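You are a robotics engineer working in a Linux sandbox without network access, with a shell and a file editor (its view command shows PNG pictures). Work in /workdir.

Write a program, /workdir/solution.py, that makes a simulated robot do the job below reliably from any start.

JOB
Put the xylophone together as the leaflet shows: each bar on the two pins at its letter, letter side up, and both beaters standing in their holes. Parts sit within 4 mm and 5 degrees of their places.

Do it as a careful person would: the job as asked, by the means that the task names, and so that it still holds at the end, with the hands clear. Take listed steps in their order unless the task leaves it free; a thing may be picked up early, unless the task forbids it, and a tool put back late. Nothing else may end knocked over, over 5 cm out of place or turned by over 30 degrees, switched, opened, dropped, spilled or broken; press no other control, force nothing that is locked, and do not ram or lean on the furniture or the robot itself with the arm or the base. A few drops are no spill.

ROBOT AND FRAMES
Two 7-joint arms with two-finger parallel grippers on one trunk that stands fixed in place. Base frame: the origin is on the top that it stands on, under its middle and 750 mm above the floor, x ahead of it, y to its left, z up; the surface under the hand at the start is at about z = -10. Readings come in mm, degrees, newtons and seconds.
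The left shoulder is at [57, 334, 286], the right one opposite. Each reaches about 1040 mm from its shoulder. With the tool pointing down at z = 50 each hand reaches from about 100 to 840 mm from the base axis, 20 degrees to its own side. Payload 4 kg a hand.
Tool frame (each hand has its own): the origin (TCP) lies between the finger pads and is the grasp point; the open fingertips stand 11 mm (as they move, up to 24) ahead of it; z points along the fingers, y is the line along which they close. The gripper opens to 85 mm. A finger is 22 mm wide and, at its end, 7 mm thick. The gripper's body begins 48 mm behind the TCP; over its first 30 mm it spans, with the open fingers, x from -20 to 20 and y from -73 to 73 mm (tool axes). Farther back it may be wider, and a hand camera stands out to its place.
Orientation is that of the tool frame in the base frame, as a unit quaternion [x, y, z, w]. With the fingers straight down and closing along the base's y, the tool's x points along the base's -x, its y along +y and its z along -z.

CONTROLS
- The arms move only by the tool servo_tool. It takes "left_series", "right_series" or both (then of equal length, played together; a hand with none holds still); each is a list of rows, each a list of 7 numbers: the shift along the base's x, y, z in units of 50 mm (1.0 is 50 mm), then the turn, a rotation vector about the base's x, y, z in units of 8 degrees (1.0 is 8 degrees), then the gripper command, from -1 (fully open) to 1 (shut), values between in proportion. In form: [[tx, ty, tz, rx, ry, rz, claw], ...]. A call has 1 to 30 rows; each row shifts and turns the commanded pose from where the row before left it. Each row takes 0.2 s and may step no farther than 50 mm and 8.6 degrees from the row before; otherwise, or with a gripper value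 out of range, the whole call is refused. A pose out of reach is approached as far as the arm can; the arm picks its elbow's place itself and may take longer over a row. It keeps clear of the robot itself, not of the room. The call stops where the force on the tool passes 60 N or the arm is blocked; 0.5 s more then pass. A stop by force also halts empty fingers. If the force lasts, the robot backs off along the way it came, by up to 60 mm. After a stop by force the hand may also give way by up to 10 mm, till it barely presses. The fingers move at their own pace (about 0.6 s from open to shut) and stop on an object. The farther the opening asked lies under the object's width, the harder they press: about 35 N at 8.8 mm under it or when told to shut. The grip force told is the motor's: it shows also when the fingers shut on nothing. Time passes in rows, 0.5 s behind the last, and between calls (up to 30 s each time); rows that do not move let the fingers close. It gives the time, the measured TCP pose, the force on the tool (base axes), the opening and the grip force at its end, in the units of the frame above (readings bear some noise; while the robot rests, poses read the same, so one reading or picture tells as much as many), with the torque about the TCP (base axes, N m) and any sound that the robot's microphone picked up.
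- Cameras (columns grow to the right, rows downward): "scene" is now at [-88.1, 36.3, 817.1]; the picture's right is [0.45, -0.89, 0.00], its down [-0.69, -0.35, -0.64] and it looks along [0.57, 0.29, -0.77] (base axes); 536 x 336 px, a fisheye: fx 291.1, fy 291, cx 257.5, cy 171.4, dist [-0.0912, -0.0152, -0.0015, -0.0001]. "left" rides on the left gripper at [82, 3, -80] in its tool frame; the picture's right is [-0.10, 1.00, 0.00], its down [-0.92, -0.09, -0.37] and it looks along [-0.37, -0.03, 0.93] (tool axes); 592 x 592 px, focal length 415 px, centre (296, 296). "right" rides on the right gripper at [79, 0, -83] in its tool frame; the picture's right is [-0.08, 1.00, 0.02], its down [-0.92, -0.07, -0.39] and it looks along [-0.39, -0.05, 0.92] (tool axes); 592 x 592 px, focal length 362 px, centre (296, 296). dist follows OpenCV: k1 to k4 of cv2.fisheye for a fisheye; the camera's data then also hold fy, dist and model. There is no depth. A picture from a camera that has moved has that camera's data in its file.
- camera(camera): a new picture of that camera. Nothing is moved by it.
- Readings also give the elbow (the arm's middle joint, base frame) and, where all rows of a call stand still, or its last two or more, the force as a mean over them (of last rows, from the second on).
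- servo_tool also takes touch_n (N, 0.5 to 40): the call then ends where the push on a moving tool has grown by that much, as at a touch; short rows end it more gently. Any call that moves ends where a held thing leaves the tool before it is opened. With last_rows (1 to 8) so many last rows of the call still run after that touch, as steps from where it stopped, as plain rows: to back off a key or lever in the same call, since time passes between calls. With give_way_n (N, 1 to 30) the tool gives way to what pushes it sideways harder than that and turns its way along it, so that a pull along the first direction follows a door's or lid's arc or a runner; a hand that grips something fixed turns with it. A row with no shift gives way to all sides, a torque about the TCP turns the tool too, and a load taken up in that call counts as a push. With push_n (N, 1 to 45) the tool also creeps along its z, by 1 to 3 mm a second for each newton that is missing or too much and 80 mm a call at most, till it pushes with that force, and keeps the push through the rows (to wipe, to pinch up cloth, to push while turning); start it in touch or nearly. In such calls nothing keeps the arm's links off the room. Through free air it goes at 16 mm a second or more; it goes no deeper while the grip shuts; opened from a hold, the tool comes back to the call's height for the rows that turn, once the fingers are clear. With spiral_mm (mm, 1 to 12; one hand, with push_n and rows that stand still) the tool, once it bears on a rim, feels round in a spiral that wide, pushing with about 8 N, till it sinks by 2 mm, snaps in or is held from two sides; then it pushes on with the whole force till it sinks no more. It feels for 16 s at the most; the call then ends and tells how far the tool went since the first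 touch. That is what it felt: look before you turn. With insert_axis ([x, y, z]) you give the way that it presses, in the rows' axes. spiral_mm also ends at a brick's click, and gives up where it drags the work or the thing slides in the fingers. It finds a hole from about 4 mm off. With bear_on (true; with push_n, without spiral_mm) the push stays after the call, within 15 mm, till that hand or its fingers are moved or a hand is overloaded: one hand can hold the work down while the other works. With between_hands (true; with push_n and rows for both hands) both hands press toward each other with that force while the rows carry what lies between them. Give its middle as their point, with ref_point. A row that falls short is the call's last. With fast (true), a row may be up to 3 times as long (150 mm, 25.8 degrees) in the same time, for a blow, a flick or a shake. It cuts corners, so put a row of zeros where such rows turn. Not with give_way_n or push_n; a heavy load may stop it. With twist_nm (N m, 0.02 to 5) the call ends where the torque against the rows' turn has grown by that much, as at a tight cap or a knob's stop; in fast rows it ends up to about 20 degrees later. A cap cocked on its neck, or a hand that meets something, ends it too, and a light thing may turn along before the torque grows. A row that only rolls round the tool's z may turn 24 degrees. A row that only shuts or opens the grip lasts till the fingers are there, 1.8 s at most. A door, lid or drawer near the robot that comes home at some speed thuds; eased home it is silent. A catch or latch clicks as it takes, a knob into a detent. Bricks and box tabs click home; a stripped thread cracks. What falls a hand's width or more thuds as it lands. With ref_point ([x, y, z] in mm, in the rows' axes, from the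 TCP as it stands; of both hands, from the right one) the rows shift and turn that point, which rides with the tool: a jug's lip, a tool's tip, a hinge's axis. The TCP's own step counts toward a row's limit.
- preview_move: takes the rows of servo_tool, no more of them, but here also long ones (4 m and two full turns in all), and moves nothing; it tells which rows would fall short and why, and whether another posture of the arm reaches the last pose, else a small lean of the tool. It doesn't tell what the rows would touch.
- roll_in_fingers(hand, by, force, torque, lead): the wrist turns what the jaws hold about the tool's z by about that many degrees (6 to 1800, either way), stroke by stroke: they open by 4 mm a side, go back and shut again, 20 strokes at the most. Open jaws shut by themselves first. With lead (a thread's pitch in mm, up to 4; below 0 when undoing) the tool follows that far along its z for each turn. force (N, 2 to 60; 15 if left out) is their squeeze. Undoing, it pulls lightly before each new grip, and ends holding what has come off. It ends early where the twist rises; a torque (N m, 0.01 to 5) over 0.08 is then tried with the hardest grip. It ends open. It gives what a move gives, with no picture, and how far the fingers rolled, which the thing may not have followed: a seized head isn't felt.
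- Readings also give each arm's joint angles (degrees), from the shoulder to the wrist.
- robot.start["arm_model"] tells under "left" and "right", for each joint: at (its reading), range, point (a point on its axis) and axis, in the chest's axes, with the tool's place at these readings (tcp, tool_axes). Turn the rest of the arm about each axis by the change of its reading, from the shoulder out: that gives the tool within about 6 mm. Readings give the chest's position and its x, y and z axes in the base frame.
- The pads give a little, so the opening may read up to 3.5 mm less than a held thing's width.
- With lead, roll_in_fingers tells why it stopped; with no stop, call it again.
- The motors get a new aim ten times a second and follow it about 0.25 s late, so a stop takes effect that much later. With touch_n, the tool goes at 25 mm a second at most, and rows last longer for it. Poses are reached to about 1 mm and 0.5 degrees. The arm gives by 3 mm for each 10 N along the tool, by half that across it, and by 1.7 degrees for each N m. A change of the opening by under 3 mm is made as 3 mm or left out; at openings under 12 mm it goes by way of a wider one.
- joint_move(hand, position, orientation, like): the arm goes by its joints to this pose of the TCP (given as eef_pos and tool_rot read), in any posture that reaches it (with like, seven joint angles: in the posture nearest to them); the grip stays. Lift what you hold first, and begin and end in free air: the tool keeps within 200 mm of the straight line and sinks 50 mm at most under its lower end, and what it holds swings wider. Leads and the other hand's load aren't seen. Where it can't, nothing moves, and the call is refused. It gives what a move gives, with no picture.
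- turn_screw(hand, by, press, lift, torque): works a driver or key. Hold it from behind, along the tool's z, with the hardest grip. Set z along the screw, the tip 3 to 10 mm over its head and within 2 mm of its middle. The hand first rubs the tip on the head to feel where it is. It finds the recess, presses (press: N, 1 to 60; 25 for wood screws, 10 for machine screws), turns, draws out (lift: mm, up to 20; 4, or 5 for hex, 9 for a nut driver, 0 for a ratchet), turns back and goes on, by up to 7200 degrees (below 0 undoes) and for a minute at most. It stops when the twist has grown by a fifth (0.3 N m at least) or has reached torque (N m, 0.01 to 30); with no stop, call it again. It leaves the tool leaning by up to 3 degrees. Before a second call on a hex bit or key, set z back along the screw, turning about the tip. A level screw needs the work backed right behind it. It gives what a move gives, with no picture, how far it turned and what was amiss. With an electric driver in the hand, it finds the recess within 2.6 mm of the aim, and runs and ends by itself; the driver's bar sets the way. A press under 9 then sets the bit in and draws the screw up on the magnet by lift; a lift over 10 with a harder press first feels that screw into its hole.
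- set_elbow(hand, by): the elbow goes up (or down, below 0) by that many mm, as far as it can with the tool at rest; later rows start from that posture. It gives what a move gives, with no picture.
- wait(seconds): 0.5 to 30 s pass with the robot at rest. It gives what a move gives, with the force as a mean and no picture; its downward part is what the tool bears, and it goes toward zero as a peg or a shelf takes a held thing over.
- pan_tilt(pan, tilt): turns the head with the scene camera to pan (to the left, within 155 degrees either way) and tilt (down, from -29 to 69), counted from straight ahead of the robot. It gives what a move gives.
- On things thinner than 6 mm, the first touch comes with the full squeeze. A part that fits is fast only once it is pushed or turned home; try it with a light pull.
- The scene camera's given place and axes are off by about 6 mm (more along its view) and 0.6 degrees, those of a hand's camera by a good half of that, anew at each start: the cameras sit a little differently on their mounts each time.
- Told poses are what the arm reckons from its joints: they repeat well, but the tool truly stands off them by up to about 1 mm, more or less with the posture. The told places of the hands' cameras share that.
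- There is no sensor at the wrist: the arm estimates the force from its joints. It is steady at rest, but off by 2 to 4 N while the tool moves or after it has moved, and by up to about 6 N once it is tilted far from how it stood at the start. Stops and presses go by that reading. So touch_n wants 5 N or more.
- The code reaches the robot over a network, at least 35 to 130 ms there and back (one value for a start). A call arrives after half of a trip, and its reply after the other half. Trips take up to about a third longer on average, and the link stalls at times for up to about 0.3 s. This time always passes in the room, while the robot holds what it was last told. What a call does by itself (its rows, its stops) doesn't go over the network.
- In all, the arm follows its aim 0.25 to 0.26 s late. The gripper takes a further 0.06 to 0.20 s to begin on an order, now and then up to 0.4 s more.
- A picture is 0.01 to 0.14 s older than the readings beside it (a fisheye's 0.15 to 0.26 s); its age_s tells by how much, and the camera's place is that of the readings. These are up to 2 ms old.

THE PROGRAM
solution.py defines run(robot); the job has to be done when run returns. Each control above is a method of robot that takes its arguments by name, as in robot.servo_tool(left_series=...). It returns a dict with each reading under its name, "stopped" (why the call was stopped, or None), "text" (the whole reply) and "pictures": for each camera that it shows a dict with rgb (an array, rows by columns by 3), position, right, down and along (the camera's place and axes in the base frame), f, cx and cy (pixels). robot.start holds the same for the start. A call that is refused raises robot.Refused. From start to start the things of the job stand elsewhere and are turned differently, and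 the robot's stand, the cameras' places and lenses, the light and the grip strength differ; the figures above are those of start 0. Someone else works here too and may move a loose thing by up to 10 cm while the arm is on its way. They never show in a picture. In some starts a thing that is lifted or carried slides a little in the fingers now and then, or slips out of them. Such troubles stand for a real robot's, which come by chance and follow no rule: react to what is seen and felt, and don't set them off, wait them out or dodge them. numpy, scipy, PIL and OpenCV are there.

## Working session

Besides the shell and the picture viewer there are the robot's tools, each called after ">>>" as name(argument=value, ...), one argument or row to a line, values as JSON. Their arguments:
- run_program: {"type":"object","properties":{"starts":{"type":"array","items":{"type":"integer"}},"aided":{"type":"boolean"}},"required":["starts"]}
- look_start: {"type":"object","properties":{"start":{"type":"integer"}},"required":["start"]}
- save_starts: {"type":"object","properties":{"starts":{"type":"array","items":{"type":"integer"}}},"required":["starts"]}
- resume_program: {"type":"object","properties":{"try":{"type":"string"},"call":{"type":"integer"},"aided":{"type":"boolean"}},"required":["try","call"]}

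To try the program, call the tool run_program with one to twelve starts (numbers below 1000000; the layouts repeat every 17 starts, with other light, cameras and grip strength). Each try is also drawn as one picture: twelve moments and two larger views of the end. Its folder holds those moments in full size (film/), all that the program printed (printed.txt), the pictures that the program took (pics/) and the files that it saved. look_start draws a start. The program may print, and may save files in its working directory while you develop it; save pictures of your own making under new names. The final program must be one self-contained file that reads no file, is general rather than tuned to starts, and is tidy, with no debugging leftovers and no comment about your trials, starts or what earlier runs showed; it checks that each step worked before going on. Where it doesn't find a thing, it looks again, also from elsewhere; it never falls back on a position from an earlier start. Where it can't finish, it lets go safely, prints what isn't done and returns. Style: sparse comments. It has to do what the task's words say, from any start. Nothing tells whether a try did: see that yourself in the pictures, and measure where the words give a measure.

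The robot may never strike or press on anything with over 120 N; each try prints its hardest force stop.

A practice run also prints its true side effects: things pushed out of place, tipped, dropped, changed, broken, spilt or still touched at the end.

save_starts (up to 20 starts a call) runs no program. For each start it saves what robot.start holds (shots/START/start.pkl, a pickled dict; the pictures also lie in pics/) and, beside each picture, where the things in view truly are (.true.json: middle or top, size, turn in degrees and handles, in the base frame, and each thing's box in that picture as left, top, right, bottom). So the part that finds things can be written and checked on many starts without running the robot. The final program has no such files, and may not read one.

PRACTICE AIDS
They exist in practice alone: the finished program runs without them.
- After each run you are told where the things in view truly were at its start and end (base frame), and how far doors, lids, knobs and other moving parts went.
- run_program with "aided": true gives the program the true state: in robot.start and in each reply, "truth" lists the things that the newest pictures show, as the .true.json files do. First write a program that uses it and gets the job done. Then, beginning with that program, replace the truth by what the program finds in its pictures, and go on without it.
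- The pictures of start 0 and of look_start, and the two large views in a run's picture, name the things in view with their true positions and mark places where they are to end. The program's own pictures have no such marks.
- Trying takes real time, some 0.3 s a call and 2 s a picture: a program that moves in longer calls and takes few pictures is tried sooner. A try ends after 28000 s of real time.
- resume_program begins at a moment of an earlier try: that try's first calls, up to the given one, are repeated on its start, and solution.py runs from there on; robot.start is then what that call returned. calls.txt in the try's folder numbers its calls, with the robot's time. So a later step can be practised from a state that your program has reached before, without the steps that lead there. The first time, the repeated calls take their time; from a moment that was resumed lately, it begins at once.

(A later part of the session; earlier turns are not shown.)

```bash
cd /workdir && cat src/f_room.py src/g_hand.py src/h_plan.py
```

```text
# ---------------------------------------------------------------- reach and clearance

def shoulder(name):
    return np.array([60.0, 330.0 * SIDE[name], 286.0])


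def nearer_hand(point):
    return "left" if point[1] > 0 else "right"


def opposite(name):
    return "right" if name == "left" else "left"


def wrist_of(name, tool):
    return tool([0, 0, -WRIST_TO_TCP]) - shoulder(name)


def upright_joints(name, tool):
    """Joint angles that reach the pose with the elbow straight up, or None."""
    wrist = wrist_of(name, tool)
    span, out = np.linalg.norm(wrist), np.hypot(*wrist[:2])
    if not 252 < span < 728 or out < 170:
        return None
    elbow = np.degrees(np.arccos((span ** 2 - UPPER_ARM ** 2 - FOREARM ** 2) / (2 * UPPER_ARM * FOREARM)))
    lift = np.degrees(np.arctan2(out, wrist[2]) - np.arccos((span ** 2 + UPPER_ARM ** 2 - FOREARM ** 2) / (2 * span * UPPER_ARM)))
    rest = (turn(heading(wrist) * UP) @ turn([0, lift + elbow, 0])).T @ tool.R
    twist = wrap(2 * heading(rest[:, 2])) / 2
    rest = turn(-twist * UP) @ rest
    bend, spin = heading(rest[[2, 0], 2]), heading(-rest[1, [1, 0]])
    side = SIDE[name]
    return np.array([-side * heading(wrist), lift, 0, elbow, side * twist, bend, side * spin]) if abs(bend) < 112 else None


def strain(name, tool):
    """How awkward the pose is for the arm; infinite where it is out of reach."""
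    joints = upright_joints(name, tool)
    if joints is None or joints[0] > 97:
        return np.inf
    excess = np.array([abs(joints[6]) - 120, joints[3] - 138, 35 - joints[3], abs(joints[4]) - 30,
                       15 - joints[5], joints[5] - 98, joints[0] - 80])
    return np.maximum(excess, 0) @ [0.25, 1.5, 1.0, 0.2, 1.0, 1.0, 3.0]


def within_reach(name, tool):
    """The pose, shifted along the arm's plane as far as the elbow's range asks for."""
    wrist = wrist_of(name, tool)
    out = np.hypot(*wrist[:2])
    nearest, farthest = (np.sqrt(max(span ** 2 - wrist[2] ** 2, 190 ** 2)) for span in (256, 726))
    return tool.shifted(unit(wrist * [1, 1, 0]) * (np.clip(out, nearest, farthest) - out))


def hand_spheres(opening):
    """The hand as rows of x, y, z and radius in tool axes; the first four are the fingertips."""
    half = opening / 2
    quarter = np.array([[7.5, half + 3.5, 20.5, 3.5], [4, half + 6.5, 8, 6], [5, half + 7, -8, 7],
                        [8, half + 22, -26, 11], [8, half / 2 + 41, -46, 13], [8, half / 4 + 51, -67, 15]])
    body = [[0, 0, -105, 42], [-42, 0, -98, 26], [86, 0, -98, 24], [58, 28, -152, 30], [58, -28, -152, 30],
            [0, 0, -155, 50], [0, 0, -205, 52], [0, 0, -255, 55], [0, 0, -310, 70]]
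    mirrored = quarter[:, None] * [[1, 1, 1, 1], [1, -1, 1, 1], [-1, 1, 1, 1], [-1, -1, 1, 1]]
    return np.vstack([mirrored.reshape(-1, 4), body])


def rod_distance(P, a, b):
    t = np.clip((P - a) @ (b - a) / ((b - a) @ (b - a)), 0, 1)
    return np.linalg.norm(P - a - t[..., None] * (b - a), axis=-1)


def bar_distance(P, bar, k):
    half = np.array([BAR_LENGTH[k], BAR_WIDTH, 0]) / 2
    return box_distance(bar.inverse()(P), -half - BAR_HEIGHT * UP, half) * bar.scale


class Table:
    """What is known to stand and lie on the table."""

    def __init__(self, frame, leaflet):
        self.frame, self.leaflet, self.middle = frame, leaflet, frame.p[1]
        self.loose, self.seated = {}, set()
        self.beaters, self.standing, self.upright, self.rest = [], set(), set(), None
        self.misses = []

    def forget(self, thing):
        self.loose = {k: bar for k, bar in self.loose.items() if bar is not thing}
        self.beaters = [beater for beater in self.beaters if beater is not thing]

    def slot(self, k, yaw=90):
        return self.frame @ Pose([SLOT_X[k], SLOT_Y, SEAT + BAR_HEIGHT], turn(yaw * UP))

    def socket(self, i):
        return self.frame @ Pose(SOCKETS[i] + (SHAFT_LENGTH - SOCKET_DEPTH) * UP, turn([0, -90, 0]))

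    def lies_flat(self, bar):
        heights = self.frame.inverse()(bar(points([-50, 50], [-12, 12], 0)))[:, 2]
        return bar.R[2, 2] > 0 and np.abs(heights - BAR_HEIGHT).max() < 2.5

    def woodwork(self):
        """Corners of the known things that may have a bar's colour."""
        rails = [np.vstack([rail_point(k, side, 0) + points(0, [-11, 11], [BOARD_TOP, SEAT]) for k in (-0.8, 11.8)]) for side in (1, -1)]
        bars = [*self.loose.items(), *((k, self.slot(k)) for k in self.seated)]
        leaflet = self.leaflet(points([-LEAFLET_WIDTH / 2, LEAFLET_WIDTH / 2], [0, 200], 0)[:, [0, 1, 1]] * [1, LEAFLET_SLOPE, 1])
        block = points(BLOCK_X, BLOCK_Y, [BOARD_TOP, BLOCK_TOP])
        return [leaflet, *map(self.frame, rails + [block]), *(bar(bar_corners(k, 1.5)) for k, bar in bars)]

    def frame_distance(self, P):
        Q = self.frame.inverse()(P)
        off_rail = np.abs(Q[..., 1] - SLOT_Y) - HOLE_OFFSET[0] + 2.208 * (Q[..., 0] - SLOT_X[0]) / 34
        on_rail = np.stack([Q[..., 0], off_rail, Q[..., 2]], -1)
        parts = [box_distance(Q, [-BOARD_X - 1, -BOARD_Y - 1, 0], [BOARD_X + 1, BOARD_Y + 1, BOARD_TOP]),
                 box_distance(Q, [BLOCK_X[0], BLOCK_Y[0], 0], [BLOCK_X[1], BLOCK_Y[1], BLOCK_TOP]),
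                 box_distance(on_rail, [-212, -RAIL_FOOT, 0], [212, RAIL_FOOT, SEAT])]
        on_rail[..., 0] -= SLOT_X[np.clip(np.round(Q[..., 0] / 34 + 5.5), 0, 11).astype(int)]
        parts.append(rod_distance(on_rail, 0 * UP, PIN_TOP * UP) - PIN_RADIUS)
        parts += [rod_distance(Q, SOCKETS[i], SOCKETS[i] + 135 * UP) - BALL_RADIUS - 4 for i in self.standing]
        return np.min(parts, 0) * self.frame.scale

    def distance(self, P, but=None):
        """From each point to the nearest thing, not counting the table top and the thing `but`."""
        Q = self.leaflet.inverse()(P)
        before_face = (Q[..., 2] * LEAFLET_SLOPE - Q[..., 1]) / np.hypot(1, LEAFLET_SLOPE)
        box = box_distance(Q, [-LEAFLET_WIDTH / 2, 0, 0], [LEAFLET_WIDTH / 2, LEAFLET_DEPTH, LEAFLET_HEIGHT])
        parts = [self.frame_distance(P), np.maximum(before_face, box) * self.leaflet.scale - 12]
        parts += [TABLE_DEPTH - P[..., 0], np.maximum(TABLE_HALF - np.abs(P[..., 1] - self.middle), P[..., 2] - RAILING_TOP)]
        parts += [np.linalg.norm(P[..., :2] - post[:2], axis=-1) - 50 for post in (UP, *map(shoulder, SIDE))]
        parts += [bar_distance(P, self.slot(k), k) for k in self.seated]
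        parts += [bar_distance(P, bar, k) for k, bar in self.loose.items() if bar is not but]
        if self.rest:
            parts += [box_distance(self.rest.inverse()(P), *box) * self.rest.scale - 2 for box in REST_BOXES]
        for beater in self.beaters:
            if beater is not but:
                parts.append(rod_distance(P, beater.p, beater([-SHAFT_LENGTH, 0, 0])) - SHAFT_RADIUS * beater.scale)
                parts.append(np.linalg.norm(P - beater.p, axis=-1) - BALL_RADIUS * beater.scale)
        return np.min(parts, 0)

    def gaps(self, tools, spheres, but=None):
        """Free space round each sphere at each pose of the tool."""
        P = np.array([tool(spheres[:, :3]) for tool in tools])
        return self.distance(P, but) - spheres[:, 3]


# ---------------------------------------------------------------- arms

class Rig:
    """The robot with its latest readings."""

    def __init__(self, robot):
        self.robot, self.readings = robot, robot.start
        self.cameras = {name: Camera(name) for name in ("scene", *SIDE)}

    def call(self, control, **arguments):
        try:
            self.readings = getattr(self.robot, control)(**arguments)
        except self.robot.Refused as refusal:
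            raise Trouble(f"{control} was refused: {refusal}") from refusal
        if (self.readings["stopped"] and "as was asked" not in self.readings["stopped"]) or "sound" in self.readings["text"]: log("   !!", self.readings["time"], self.readings["stopped"], [l for l in self.readings["text"].splitlines() if "sound" in l])  #D
        return self.readings["stopped"]

    def look(self, name):
        data = self.robot.camera(camera=name)["pictures"][name]
        keep(self, name, data)  #D
        return View(self.cameras[name], data)


class Hand:
    def __init__(self, rig, name):
        self.rig, self.name = rig, name
        self.aim, self.opening = self.pose(), 85.0
        self.grasp, self.load = None, np.zeros((0, 4))
        self.parked = False
        self.eye = View(rig.cameras[name], rig.robot.start["pictures"][name])
        self.eye.camera = self.aim.inverse() @ self.eye.told

    def reading(self, what):
        return np.array(self.rig.readings[f"{self.name}_{what}"])

    def pose(self):
        return Pose(self.reading("eef_pos"), Rotation.from_quat(self.reading("tool_rot")).as_matrix())

    def look(self):
        return self.rig.look(self.name)

    def sees(self, P):
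        """Whether these points of the tool frame lie well inside the hand's picture."""
        return self.eye.shows(self.eye.project(P), 28).all()

    def viewpoint(self, target, distance, yaw, lean):
        """Tool pose from which the hand's camera sees the target a little above the picture's middle."""
        R = pointing(yaw, lean)
        return Pose(target - R @ self.eye.camera([0, -0.12 * distance, distance]), R)

    def rows(self, path, step, swing=8.0):
        rows, claw = [], 1 - self.opening / 42.5
        for a, b in zip([self.aim] + path, path):
            shift, rotation = b.p - a.p, turn_between(a.R, b.R)
            count = int(max(np.linalg.norm(shift) / step, np.linalg.norm(rotation) / swing)) + 1
            rows += [np.r_[shift / 50 / count, rotation / 8 / count, claw].tolist()] * count
        return rows

    def reaches(self, *legs):
        stride = sum(map(len, legs)) // (30 - len(legs)) + 1
        coarse = [pose for leg in legs for pose in leg[::-stride][::-1]]
        try:
            reply = self.rig.robot.preview_move(**{f"{self.name}_series": self.rows(coarse, np.inf, np.inf)})
        except self.rig.robot.Refused:
            return False
        if "fall short" in reply["text"]: log("   preview", len(coarse), reply["text"][22:130])  #D
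        return "fall short" not in reply["text"]

    def push(self, path, step, **options):
        """Follows the path and returns why it was stopped, if it was."""
        rows, stopped, self.parked = self.rows(path, step), None, False
        while rows and not stopped:
            stopped = self.rig.call("servo_tool", **{f"{self.name}_series": rows[:30]}, **options)
            rows = rows[30:]
        # The joints stick a little, so the aim is a better guess of the commanded pose than one reading.
        goal, now = path[-1], self.pose()
        shift, rotation = now.p - goal.p, turn_between(goal.R, now.R)
        trust = 1.0 if stopped or np.linalg.norm(shift) > 1.8 or np.linalg.norm(rotation) > 0.9 else 0.3
        self.aim = Pose(goal.p + trust * shift, turn(trust * rotation) @ goal.R)
        return stopped

    def move(self, path, step=45.0, **options):
        stopped = self.push(path, step, **options)
        if stopped:
            raise Trouble(stopped)
        if np.linalg.norm(self.aim.p - path[-1].p) > 5 or np.linalg.norm(turn_between(self.aim.R, path[-1].R)) > 3:
            log("   short", self.aim.p, path[-1].p, self.reading("joint angles"))  #D
            raise NoWay(f"the {self.name} hand fell short of its goal")

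    def rise(self, by, step=25.0):
        self.move([within_reach(self.name, self.aim.shifted(by * UP))], step)

    def jaws(self, opening):
        self.opening = float(np.clip(opening, 0, 85))
        self.push([self.aim] * 2, 1.0)
        return float(self.reading("finger_gap"))

    def let_go(self, opening):
        self.jaws(opening)
        self.grasp, self.load = None, self.load[:0]

    def spin(self):
        joints = self.reading("joint angles")
        return joints[6] + joints[4] * np.cos(np.radians(joints[5]))

    def blend(self, start, goal, spin=0.0, corners=()):
        """Poses along straight legs through the corners, turning the way that the last joint allows."""
        here, there = (heading(wrist_of(self.name, pose)) for pose in (start, goal))
        first = np.r_[(*tilt_and_yaw(turn(-here * UP) @ start.R), here)]
        last = np.r_[(*tilt_and_yaw(turn(-there * UP) @ goal.R), there)]
        first[3] = wrap(first[3] + SIDE[self.name] * spin) - SIDE[self.name] * spin
        stops = np.array([start.p, *corners, goal.p])
        way = np.r_[0, np.cumsum(np.linalg.norm(np.diff(stops, axis=0), axis=1) + 1e-6)]
        count = int(max(way[-1] / 40, np.linalg.norm([*(last - first)[:2], (last - first)[3:].sum()]) / 7)) + 1
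        path = []
        for t in np.arange(count) / count:
            angles = first + t * (last - first)
            path.append(Pose([np.interp(t * way[-1], way, axis) for axis in stops.T],
                             turn(angles[4] * UP) @ turn(angles[:3]) @ pointing(angles[3])))
        return [within_reach(self.name, pose) for pose in path + [goal]]

    def spheres(self):
        return np.vstack([hand_spheres(max(self.opening, self.reading("finger_gap"))), self.load])

    def routes(self, table, start, goal, spin=0.0):
        """Ways to the goal that keep the hand and its load clear of things, the lowest first."""
        spheres, top, x = self.spheres(), max(start.p[2], goal.p[2]), table.frame.p[0] + 30
        needed = np.minimum(table.gaps([start, goal], spheres).min(0) - 3, 12)
        for z in (top, top + 50, top + 130, max(top, 380)):
            above, over = (pose.shifted((z - pose.p[2]) * UP) for pose in (start, goal))
            for corners in ([], [[x, start.p[1], z]], [[x, goal.p[1], z]], [[x, start.p[1], z], [x, goal.p[1], z]]):
                path = self.blend(above, over, spin, corners) + [goal]
                if (table.gaps(path, spheres) >= needed).all():
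                    yield path

    def travel(self, table, goal):
        self.raise_elbow()
        for path in itertools.islice(self.routes(table, self.aim, goal, self.spin()), 6):
            if self.reaches(path):
                for leg in np.array_split(path, len(path) // 12 + 1):
                    self.move(list(leg), 25.0 if len(self.load) else 45.0)
                    self.raise_elbow(150)
                return
        raise NoWay(f"the {self.name} hand has no clear way")

    def elbow_swing(self):
        sideways = unit(np.cross(UP, wrist_of(self.name, self.aim)))
        return abs((self.reading("elbow") - shoulder(self.name)) @ sideways)

    def raise_elbow(self, limit=80):
        if self.elbow_swing() > limit:
            before = self.reading("joint angles")  #D
            self.rig.call("set_elbow", hand=self.name, by=200)
            log("   elbow", before, self.reading("joint angles"))  #D

    def withdraw(self, goal):
        highs = [within_reach(self.name, self.aim.shifted([ahead, 0, max(0, 350 - self.aim.p[2])])) for ahead in (0, 80, 160)]
        high = first(high for high in highs if self.reaches([high])) or highs[0]
        if self.push([high], 45.0) or self.aim.p[2] < 300 or self.push(self.blend(self.aim, goal, self.spin()), 45.0):
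            raise Trouble(f"the {self.name} hand could not withdraw")

    def unwind(self, limit=75):
        """Brings a wound-up arm back upright, with the tool in line with the forearm so that it swings little."""
        self.raise_elbow()
        if self.elbow_swing() > 2 * limit or np.abs(self.reading("joint angles")[[2, 4]]).max() > limit:
            log("   unwind", self.name, self.reading("joint angles"))  #D
            goal = Pose(shoulder(self.name) + [520, 0, 190], pointing(0, 58))
            self.withdraw(goal)
            self.rig.call("joint_move", hand=self.name, position=goal.p.tolist(), like=upright_joints(self.name, goal).tolist(),
                          orientation=Rotation.from_matrix(goal.R).as_quat().tolist())
            self.aim = self.pose()

    def park(self):
        if not self.parked:
            azimuth = 55 * SIDE[self.name]
            self.unwind()
            self.withdraw(Pose(shoulder(self.name) + turn(azimuth * UP) @ [290, 0, 130], pointing(azimuth)))
            self.parked = True


# ---------------------------------------------------------------- choosing grasps

class Grasp:
    """A hand, the jaws' opening, and a thing's pose in the tool frame, where it is taken and where it is put."""

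    def __init__(self, cost, name, opening, hold, start, goal):
        self.cost, self.name, self.opening, self.hold, self.start, self.goal = cost, name, opening, hold, start, goal

    def tool_at(self, thing):
        return thing @ self.hold.inverse()

    def is_like(self, other):
        return self.name == other.name and apart(self.tool_at(self.goal), other.tool_at(other.goal), 100 * np.eye(3)) < 30


def easiest_first(grasps):
    return sorted((grasp for grasp in grasps if np.isfinite(grasp.cost)), key=lambda grasp: grasp.cost)


def spun(pose, rotvec):
    return Pose(pose.p, pose.R @ turn(rotvec), pose.scale)


def same_way_round(bar, like):
    return bar if bar.R[:, 0] @ like.R[:, 0] > 0 else spun(bar, 180 * UP)


def backed_off(tool, by):
    return tool.shifted(-by * tool.R[:, 2])


def pinch(lean, along, depth, scale):
    """A thing's pose in the tool frame when it is gripped at `along` its x, the fingertips `depth` under its origin."""
    R = pointing(0, lean)
    lowest = FINGERTIP * -R[2, 2] + 11 * abs(R[2, 0])
    return Pose([along - 18 * R[0, 2], 0, lowest - depth], R).inverse() @ Pose(0 * UP, np.eye(3), scale)


def width_held(hold):
    return np.abs(hold.R[1]) @ [0, BAR_WIDTH, BAR_HEIGHT] * hold.scale


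def crowding(gaps):
    """Cost of coming near things with the fingers and the hand's body; infinite where they would touch."""
    fingers, body = gaps[..., :12].min(), gaps[..., 12:].min()
    return np.inf if fingers < 0.3 or body < 2 else 6 * max(0, 3 - fingers) + max(0, 15 - body)


def takings(table, tool, width, thing):
    """(cost, hand, opening) for coming at the thing along the tool's axis."""
    way, spheres = [backed_off(tool, by) for by in (0, 20, 70)], hand_spheres(width)
    if (tool(spheres[:, :3])[:, 2] - spheres[:, 3]).min() < table.frame.p[2]:
        return []
    near, spare = min((crowding(table.gaps(way, hand_spheres(width + spare), thing)) + 1.5 * (12 - spare), spare)
                      for spare in (12, 8, 5))
    near += 40 * sum(np.linalg.norm(tool([0, 0, 18]) - miss) < 8 for miss in table.misses)
    costs = {name: near + max(strain(name, way[0]), strain(name, way[-1])) for name in SIDE}
    return [(cost, name, width + spare) for name, cost in costs.items() if np.isfinite(cost)]


def bar_grasps(table, k, bar, goal):
    """Ways in which one hand can take the bar and bring it to the goal."""
    found, width, itself = [], BAR_WIDTH * bar.scale, table.loose.get(k)
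    for lean, along in itertools.product((0, 10, 20, 30, 40, -10), (0, -12, 12, -25, 25)):
        hold = pinch(lean, along, BAR_HEIGHT * bar.scale - 2.5, bar.scale)
        takes, puts = [], []
        for start, end in ((spun(bar, yaw * UP), spun(goal, yaw * UP)) for yaw in (0, 180)):
            takes += [(*taking, start) for taking in takings(table, start @ hold.inverse(), width, itself)]
            tool = end @ hold.inverse()
            body = table.gaps([tool], hand_spheres(width + 10)[16:], itself).min()
            near = np.inf if body < 2 else max(0, 15 - body)
            puts += [(near + max(strain(name, tool), strain(name, tool.shifted(55 * UP))), name, end) for name in SIDE]
        for (taking, name, opening, start), (putting, other, end) in itertools.product(takes, puts):
            if name == other:
                swing = np.linalg.norm(turn_between(start.R, end.R))
                cost = taking + putting + max(0.6 * lean, -1.5 * lean) + 0.5 * abs(along + 4) + 0.04 * swing
                found.append(Grasp(cost, name, opening, hold, start, end))
    return easiest_first(found)


def mountings(table, k):
    return bar_grasps(table, k, table.loose[k], table.slot(k))


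def bar_rim(k):
    return points(np.linspace(-0.5, 0.5, 15) * BAR_LENGTH[k], [-BAR_WIDTH / 2, BAR_WIDTH / 2], -5)


def free_spots(table, thing, goal, lying, body, yaws):
    """Poses in which the thing would lie free on the table, first those that are on its way to the goal."""
    places = points(np.arange(200, 500, 35), table.middle + np.arange(-480, 481, 30), table.frame.p[2])
    between = [350, (thing.p[1] + goal.p[1]) / 2, 0]
    for place, yaw in itertools.product(sorted(places, key=lambda p: np.linalg.norm(p - between)), yaws):
        spot = Pose(place, turn(yaw * UP), thing.scale) @ lying
        if table.distance(spot(body), thing).min() > 22:
            yield spot


def bar_relayings(table, k):
    """Ways to lay the bar on a free spot from which it can be mounted."""
    bar, slot, found = table.loose[k], table.slot(k), []
    spots = free_spots(table, bar, slot, Pose(BAR_HEIGHT * UP, np.eye(3)), bar_rim(k), (0, 90))
    for spot in itertools.islice(spots, 0, 60, 3):
        onward = bar_grasps(table, k, spot, slot)
        for grasp in bar_grasps(table, k, bar, spot)[:3] if onward else ():
            grasp.cost += onward[0].cost
            found.append(grasp)
    return easiest_first(found)


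def turnings(table, k):
    """Ways to take a bar that lies anyhow and hold it out with its lettered face toward the other hand."""
    bar, found = table.loose[k], []
    for quarters, yaw, lean, along, depth in itertools.product(range(1, 4), (0, 180), (0, 15, 30), (-20, 20, -38, 38), (11, 7)):
        hold = spun(pinch(lean, along, depth * bar.scale, bar.scale), yaw * UP) @ rolled(quarters)
        tool = bar @ hold.inverse()
        for cost, name, opening in takings(table, tool, width_held(hold), bar) if tool.R[2, 2] < -0.6 else ():
            for camera_side in (0, 180):
                R = turn([-SIDE[name] * (45 if quarters % 2 else 90), 0, 0]) @ pointing(camera_side, lean)
                offer = Pose([340, 0, 270], R)
                taker = opposite(name)
                effort = strain(name, offer) + strain(taker, offer @ hold @ receiving(offer @ hold, hold).inverse())
                if (offer @ hold).R[1, 2] * SIDE[taker] > 0.5:
                    found.append(Grasp(cost + effort + 0.6 * lean + abs(along) - 4 * depth, name, opening, hold, bar, offer @ hold))
    return easiest_first(found)


def receiving(bar, other_hold):
    """The hold, from the lettered side, on a bar that the other hand holds out."""
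    taken = other_hold.inverse()([0, 0, 18])[0] * bar.scale
    forward = np.sign(bar.R[0, 0])
    return spun(pinch(0, forward * (taken - 56 * np.sign(taken)), 11, bar.scale), 90 * (1 - forward) * UP)


def draggings(table, k):
    """Ways to draw a hemmed-in bar clear under the shut fingertips."""
    bar, found, presses = table.loose[k], [], []
    for lean, yaw in itertools.product((0, 10, 20, 30, 40), (0, 90, 180, 270)):
        hold = spun(pinch(lean, 0, 0, bar.scale), yaw * UP)
        presses += [(cost + lean + 10 * (yaw % 180 > 0), name, hold) for cost, name, _ in takings(table, bar @ hold.inverse(), 0, bar)]
    for shift in points([0, -30, 30, -60, 60], [0, -10, 10, -20, 20, -30, 30, -60, 60], 0)[1:] @ bar.R.T * [1, 1, 0]:
        free = [table.distance(bar(bar_rim(k)) + share * shift, bar).min() for share in (0, 0.3, 0.6, 1)]
        moved = bar.shifted(shift)
        onward = bar_grasps(table, k, moved, moved) if min(free) >= min(free[0] - 1, 4) else []
        for cost, name, hold in presses if onward else ():
            cost += strain(name, moved @ hold.inverse()) + onward[0].cost + 0.3 * np.linalg.norm(shift)
            found.append(Grasp(cost, name, 37.0, hold, bar, moved))
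    return easiest_first(found)


def beater_hold(table, beater, lean, along, yaw=0):
    """The hold on the shaft at `along`; with a yaw of 0 the ball is on the camera's side."""
    depth = min(7 + abs(lean) / 5, beater([along, 0, 0])[2] - table.frame.p[2] - 2)
    return spun(pinch(lean, 0, depth, beater.scale), yaw * UP) @ Pose([-along, 0, 0], np.eye(3))


def standings(table, hold, socket, beater):
    """(cost, hand, goal) for standing a beater that is held so in the socket, from all sides."""
    found = []
    for angle in range(0, 360, 15):
        goal = spun(table.socket(socket), [angle, 0, 0])
        tool = goal @ hold.inverse()
        way = [tool, tool.shifted(70 * UP), backed_off(tool, 50)]
        costs = {name: max(strain(name, pose) for pose in way) for name in SIDE}
        if np.isfinite(min(costs.values())):
            gap = table.gaps(way, hand_spheres(24), beater).min()
            found += [(cost + 2 * max(0, 20 - gap), name, goal) for name, cost in costs.items() if gap > 5]
    return found


def beater_grasps(table, beater, socket, leans=(-30, -20, -10, 0, 10), places=range(-104, -39, 8)):
    """Ways in which one hand can take the beater by its shaft and stand it in the socket."""
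    found = []
    for lean, along in itertools.product(leans, places):
        hold = beater_hold(table, beater, lean, along)
        takes = takings(table, beater @ hold.inverse(), 2 * SHAFT_RADIUS, beater)
        puts = standings(table, hold, socket, beater) if takes else []
        for (taking, name, opening), (putting, other, goal) in itertools.product(takes, puts):
            if name == other:
                found.append(Grasp(taking + putting + abs(lean + 20) + 0.4 * abs(along + 66), name, opening, hold, beater, goal))
    return easiest_first(found)


def beater_relayings(table, beater, socket):
    """Ways to lay the beater on a free spot from which it can be stood up."""
    lying, found = Pose([75, 0, 12.5], turn([0, -2.7, 0])), []
    spots = free_spots(table, beater, table.socket(socket), lying, np.linspace(TIP, -0.1 * TIP, 12), (0, 90, 180, 270))
    onward = easiest_first(grasp for spot in itertools.islice(spots, 0, 150, 5)
                           for grasp in beater_grasps(table, spot, socket, [-20], [-64])[:1])
    for lean, along, yaw in itertools.product((0, 15, 30, -15), range(-110, -29, 20), (0, 180)):
        hold = beater_hold(table, beater, lean, along, yaw)
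        for (taking, name, opening), then in itertools.product(takings(table, beater @ hold.inverse(), 2 * SHAFT_RADIUS, beater), onward[:6]):
            for putting, other, _ in takings(table, then.start @ hold.inverse(), 2 * SHAFT_RADIUS, beater):
                if name == other:
                    cost = taking + putting + then.cost + abs(lean) + 0.4 * abs(along + 60)
                    found.append(Grasp(cost, name, opening, hold, beater, then.start))
    return easiest_first(found)


def easing(table, name, socket, offset):
    """The tool's pose behind a leaning beater's ball, which then lies in the notch between the fingers' edges."""
    others, ball = copy.copy(table), table.socket(socket).p + offset
    others.standing = table.standing - {socket}
    tools = [Pose(ball, pointing(heading(side * offset), lean)).nudged([20 * side, 0, -13, 0, 0, 0])
             for lean in (0, 15, -15, 30, -30) for side in (1, -1)]
    ways = [(cost + 100 * tool.R[2, 2], tool) for tool in tools
            for cost, hand, _ in takings(others, tool, BALL_RADIUS, None) if hand == name]
    if not ways:
        raise Trouble("no hand gets at its ball")
    return min(ways, key=lambda way: way[0])[1]


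def next_beater(table):
    """The beater to stand next, with its socket and hand, such that it is least in the way of the other."""
    def easiest(table, beater, socket):
        grasps = beater_grasps(table, beater, socket, (-25, -10, 5), (-85, -66, -45))
        return (grasps[0].cost, grasps[0].name) if grasps else (300, nearer_hand(beater.p))

    options = []
    for beater, socket in itertools.product(table.beaters, {0, 1} - table.standing):
        later = copy.copy(table)
        later.standing, later.beaters = table.standing | {socket}, [other for other in table.beaters if other is not beater]
        cost, name = easiest(table, beater, socket)
        cost += sum(easiest(later, other, 1 - socket)[0] for other in later.beaters)
        options.append((cost, beater, socket, name))
    return min(options, key=lambda option: option[0])[1:]
```

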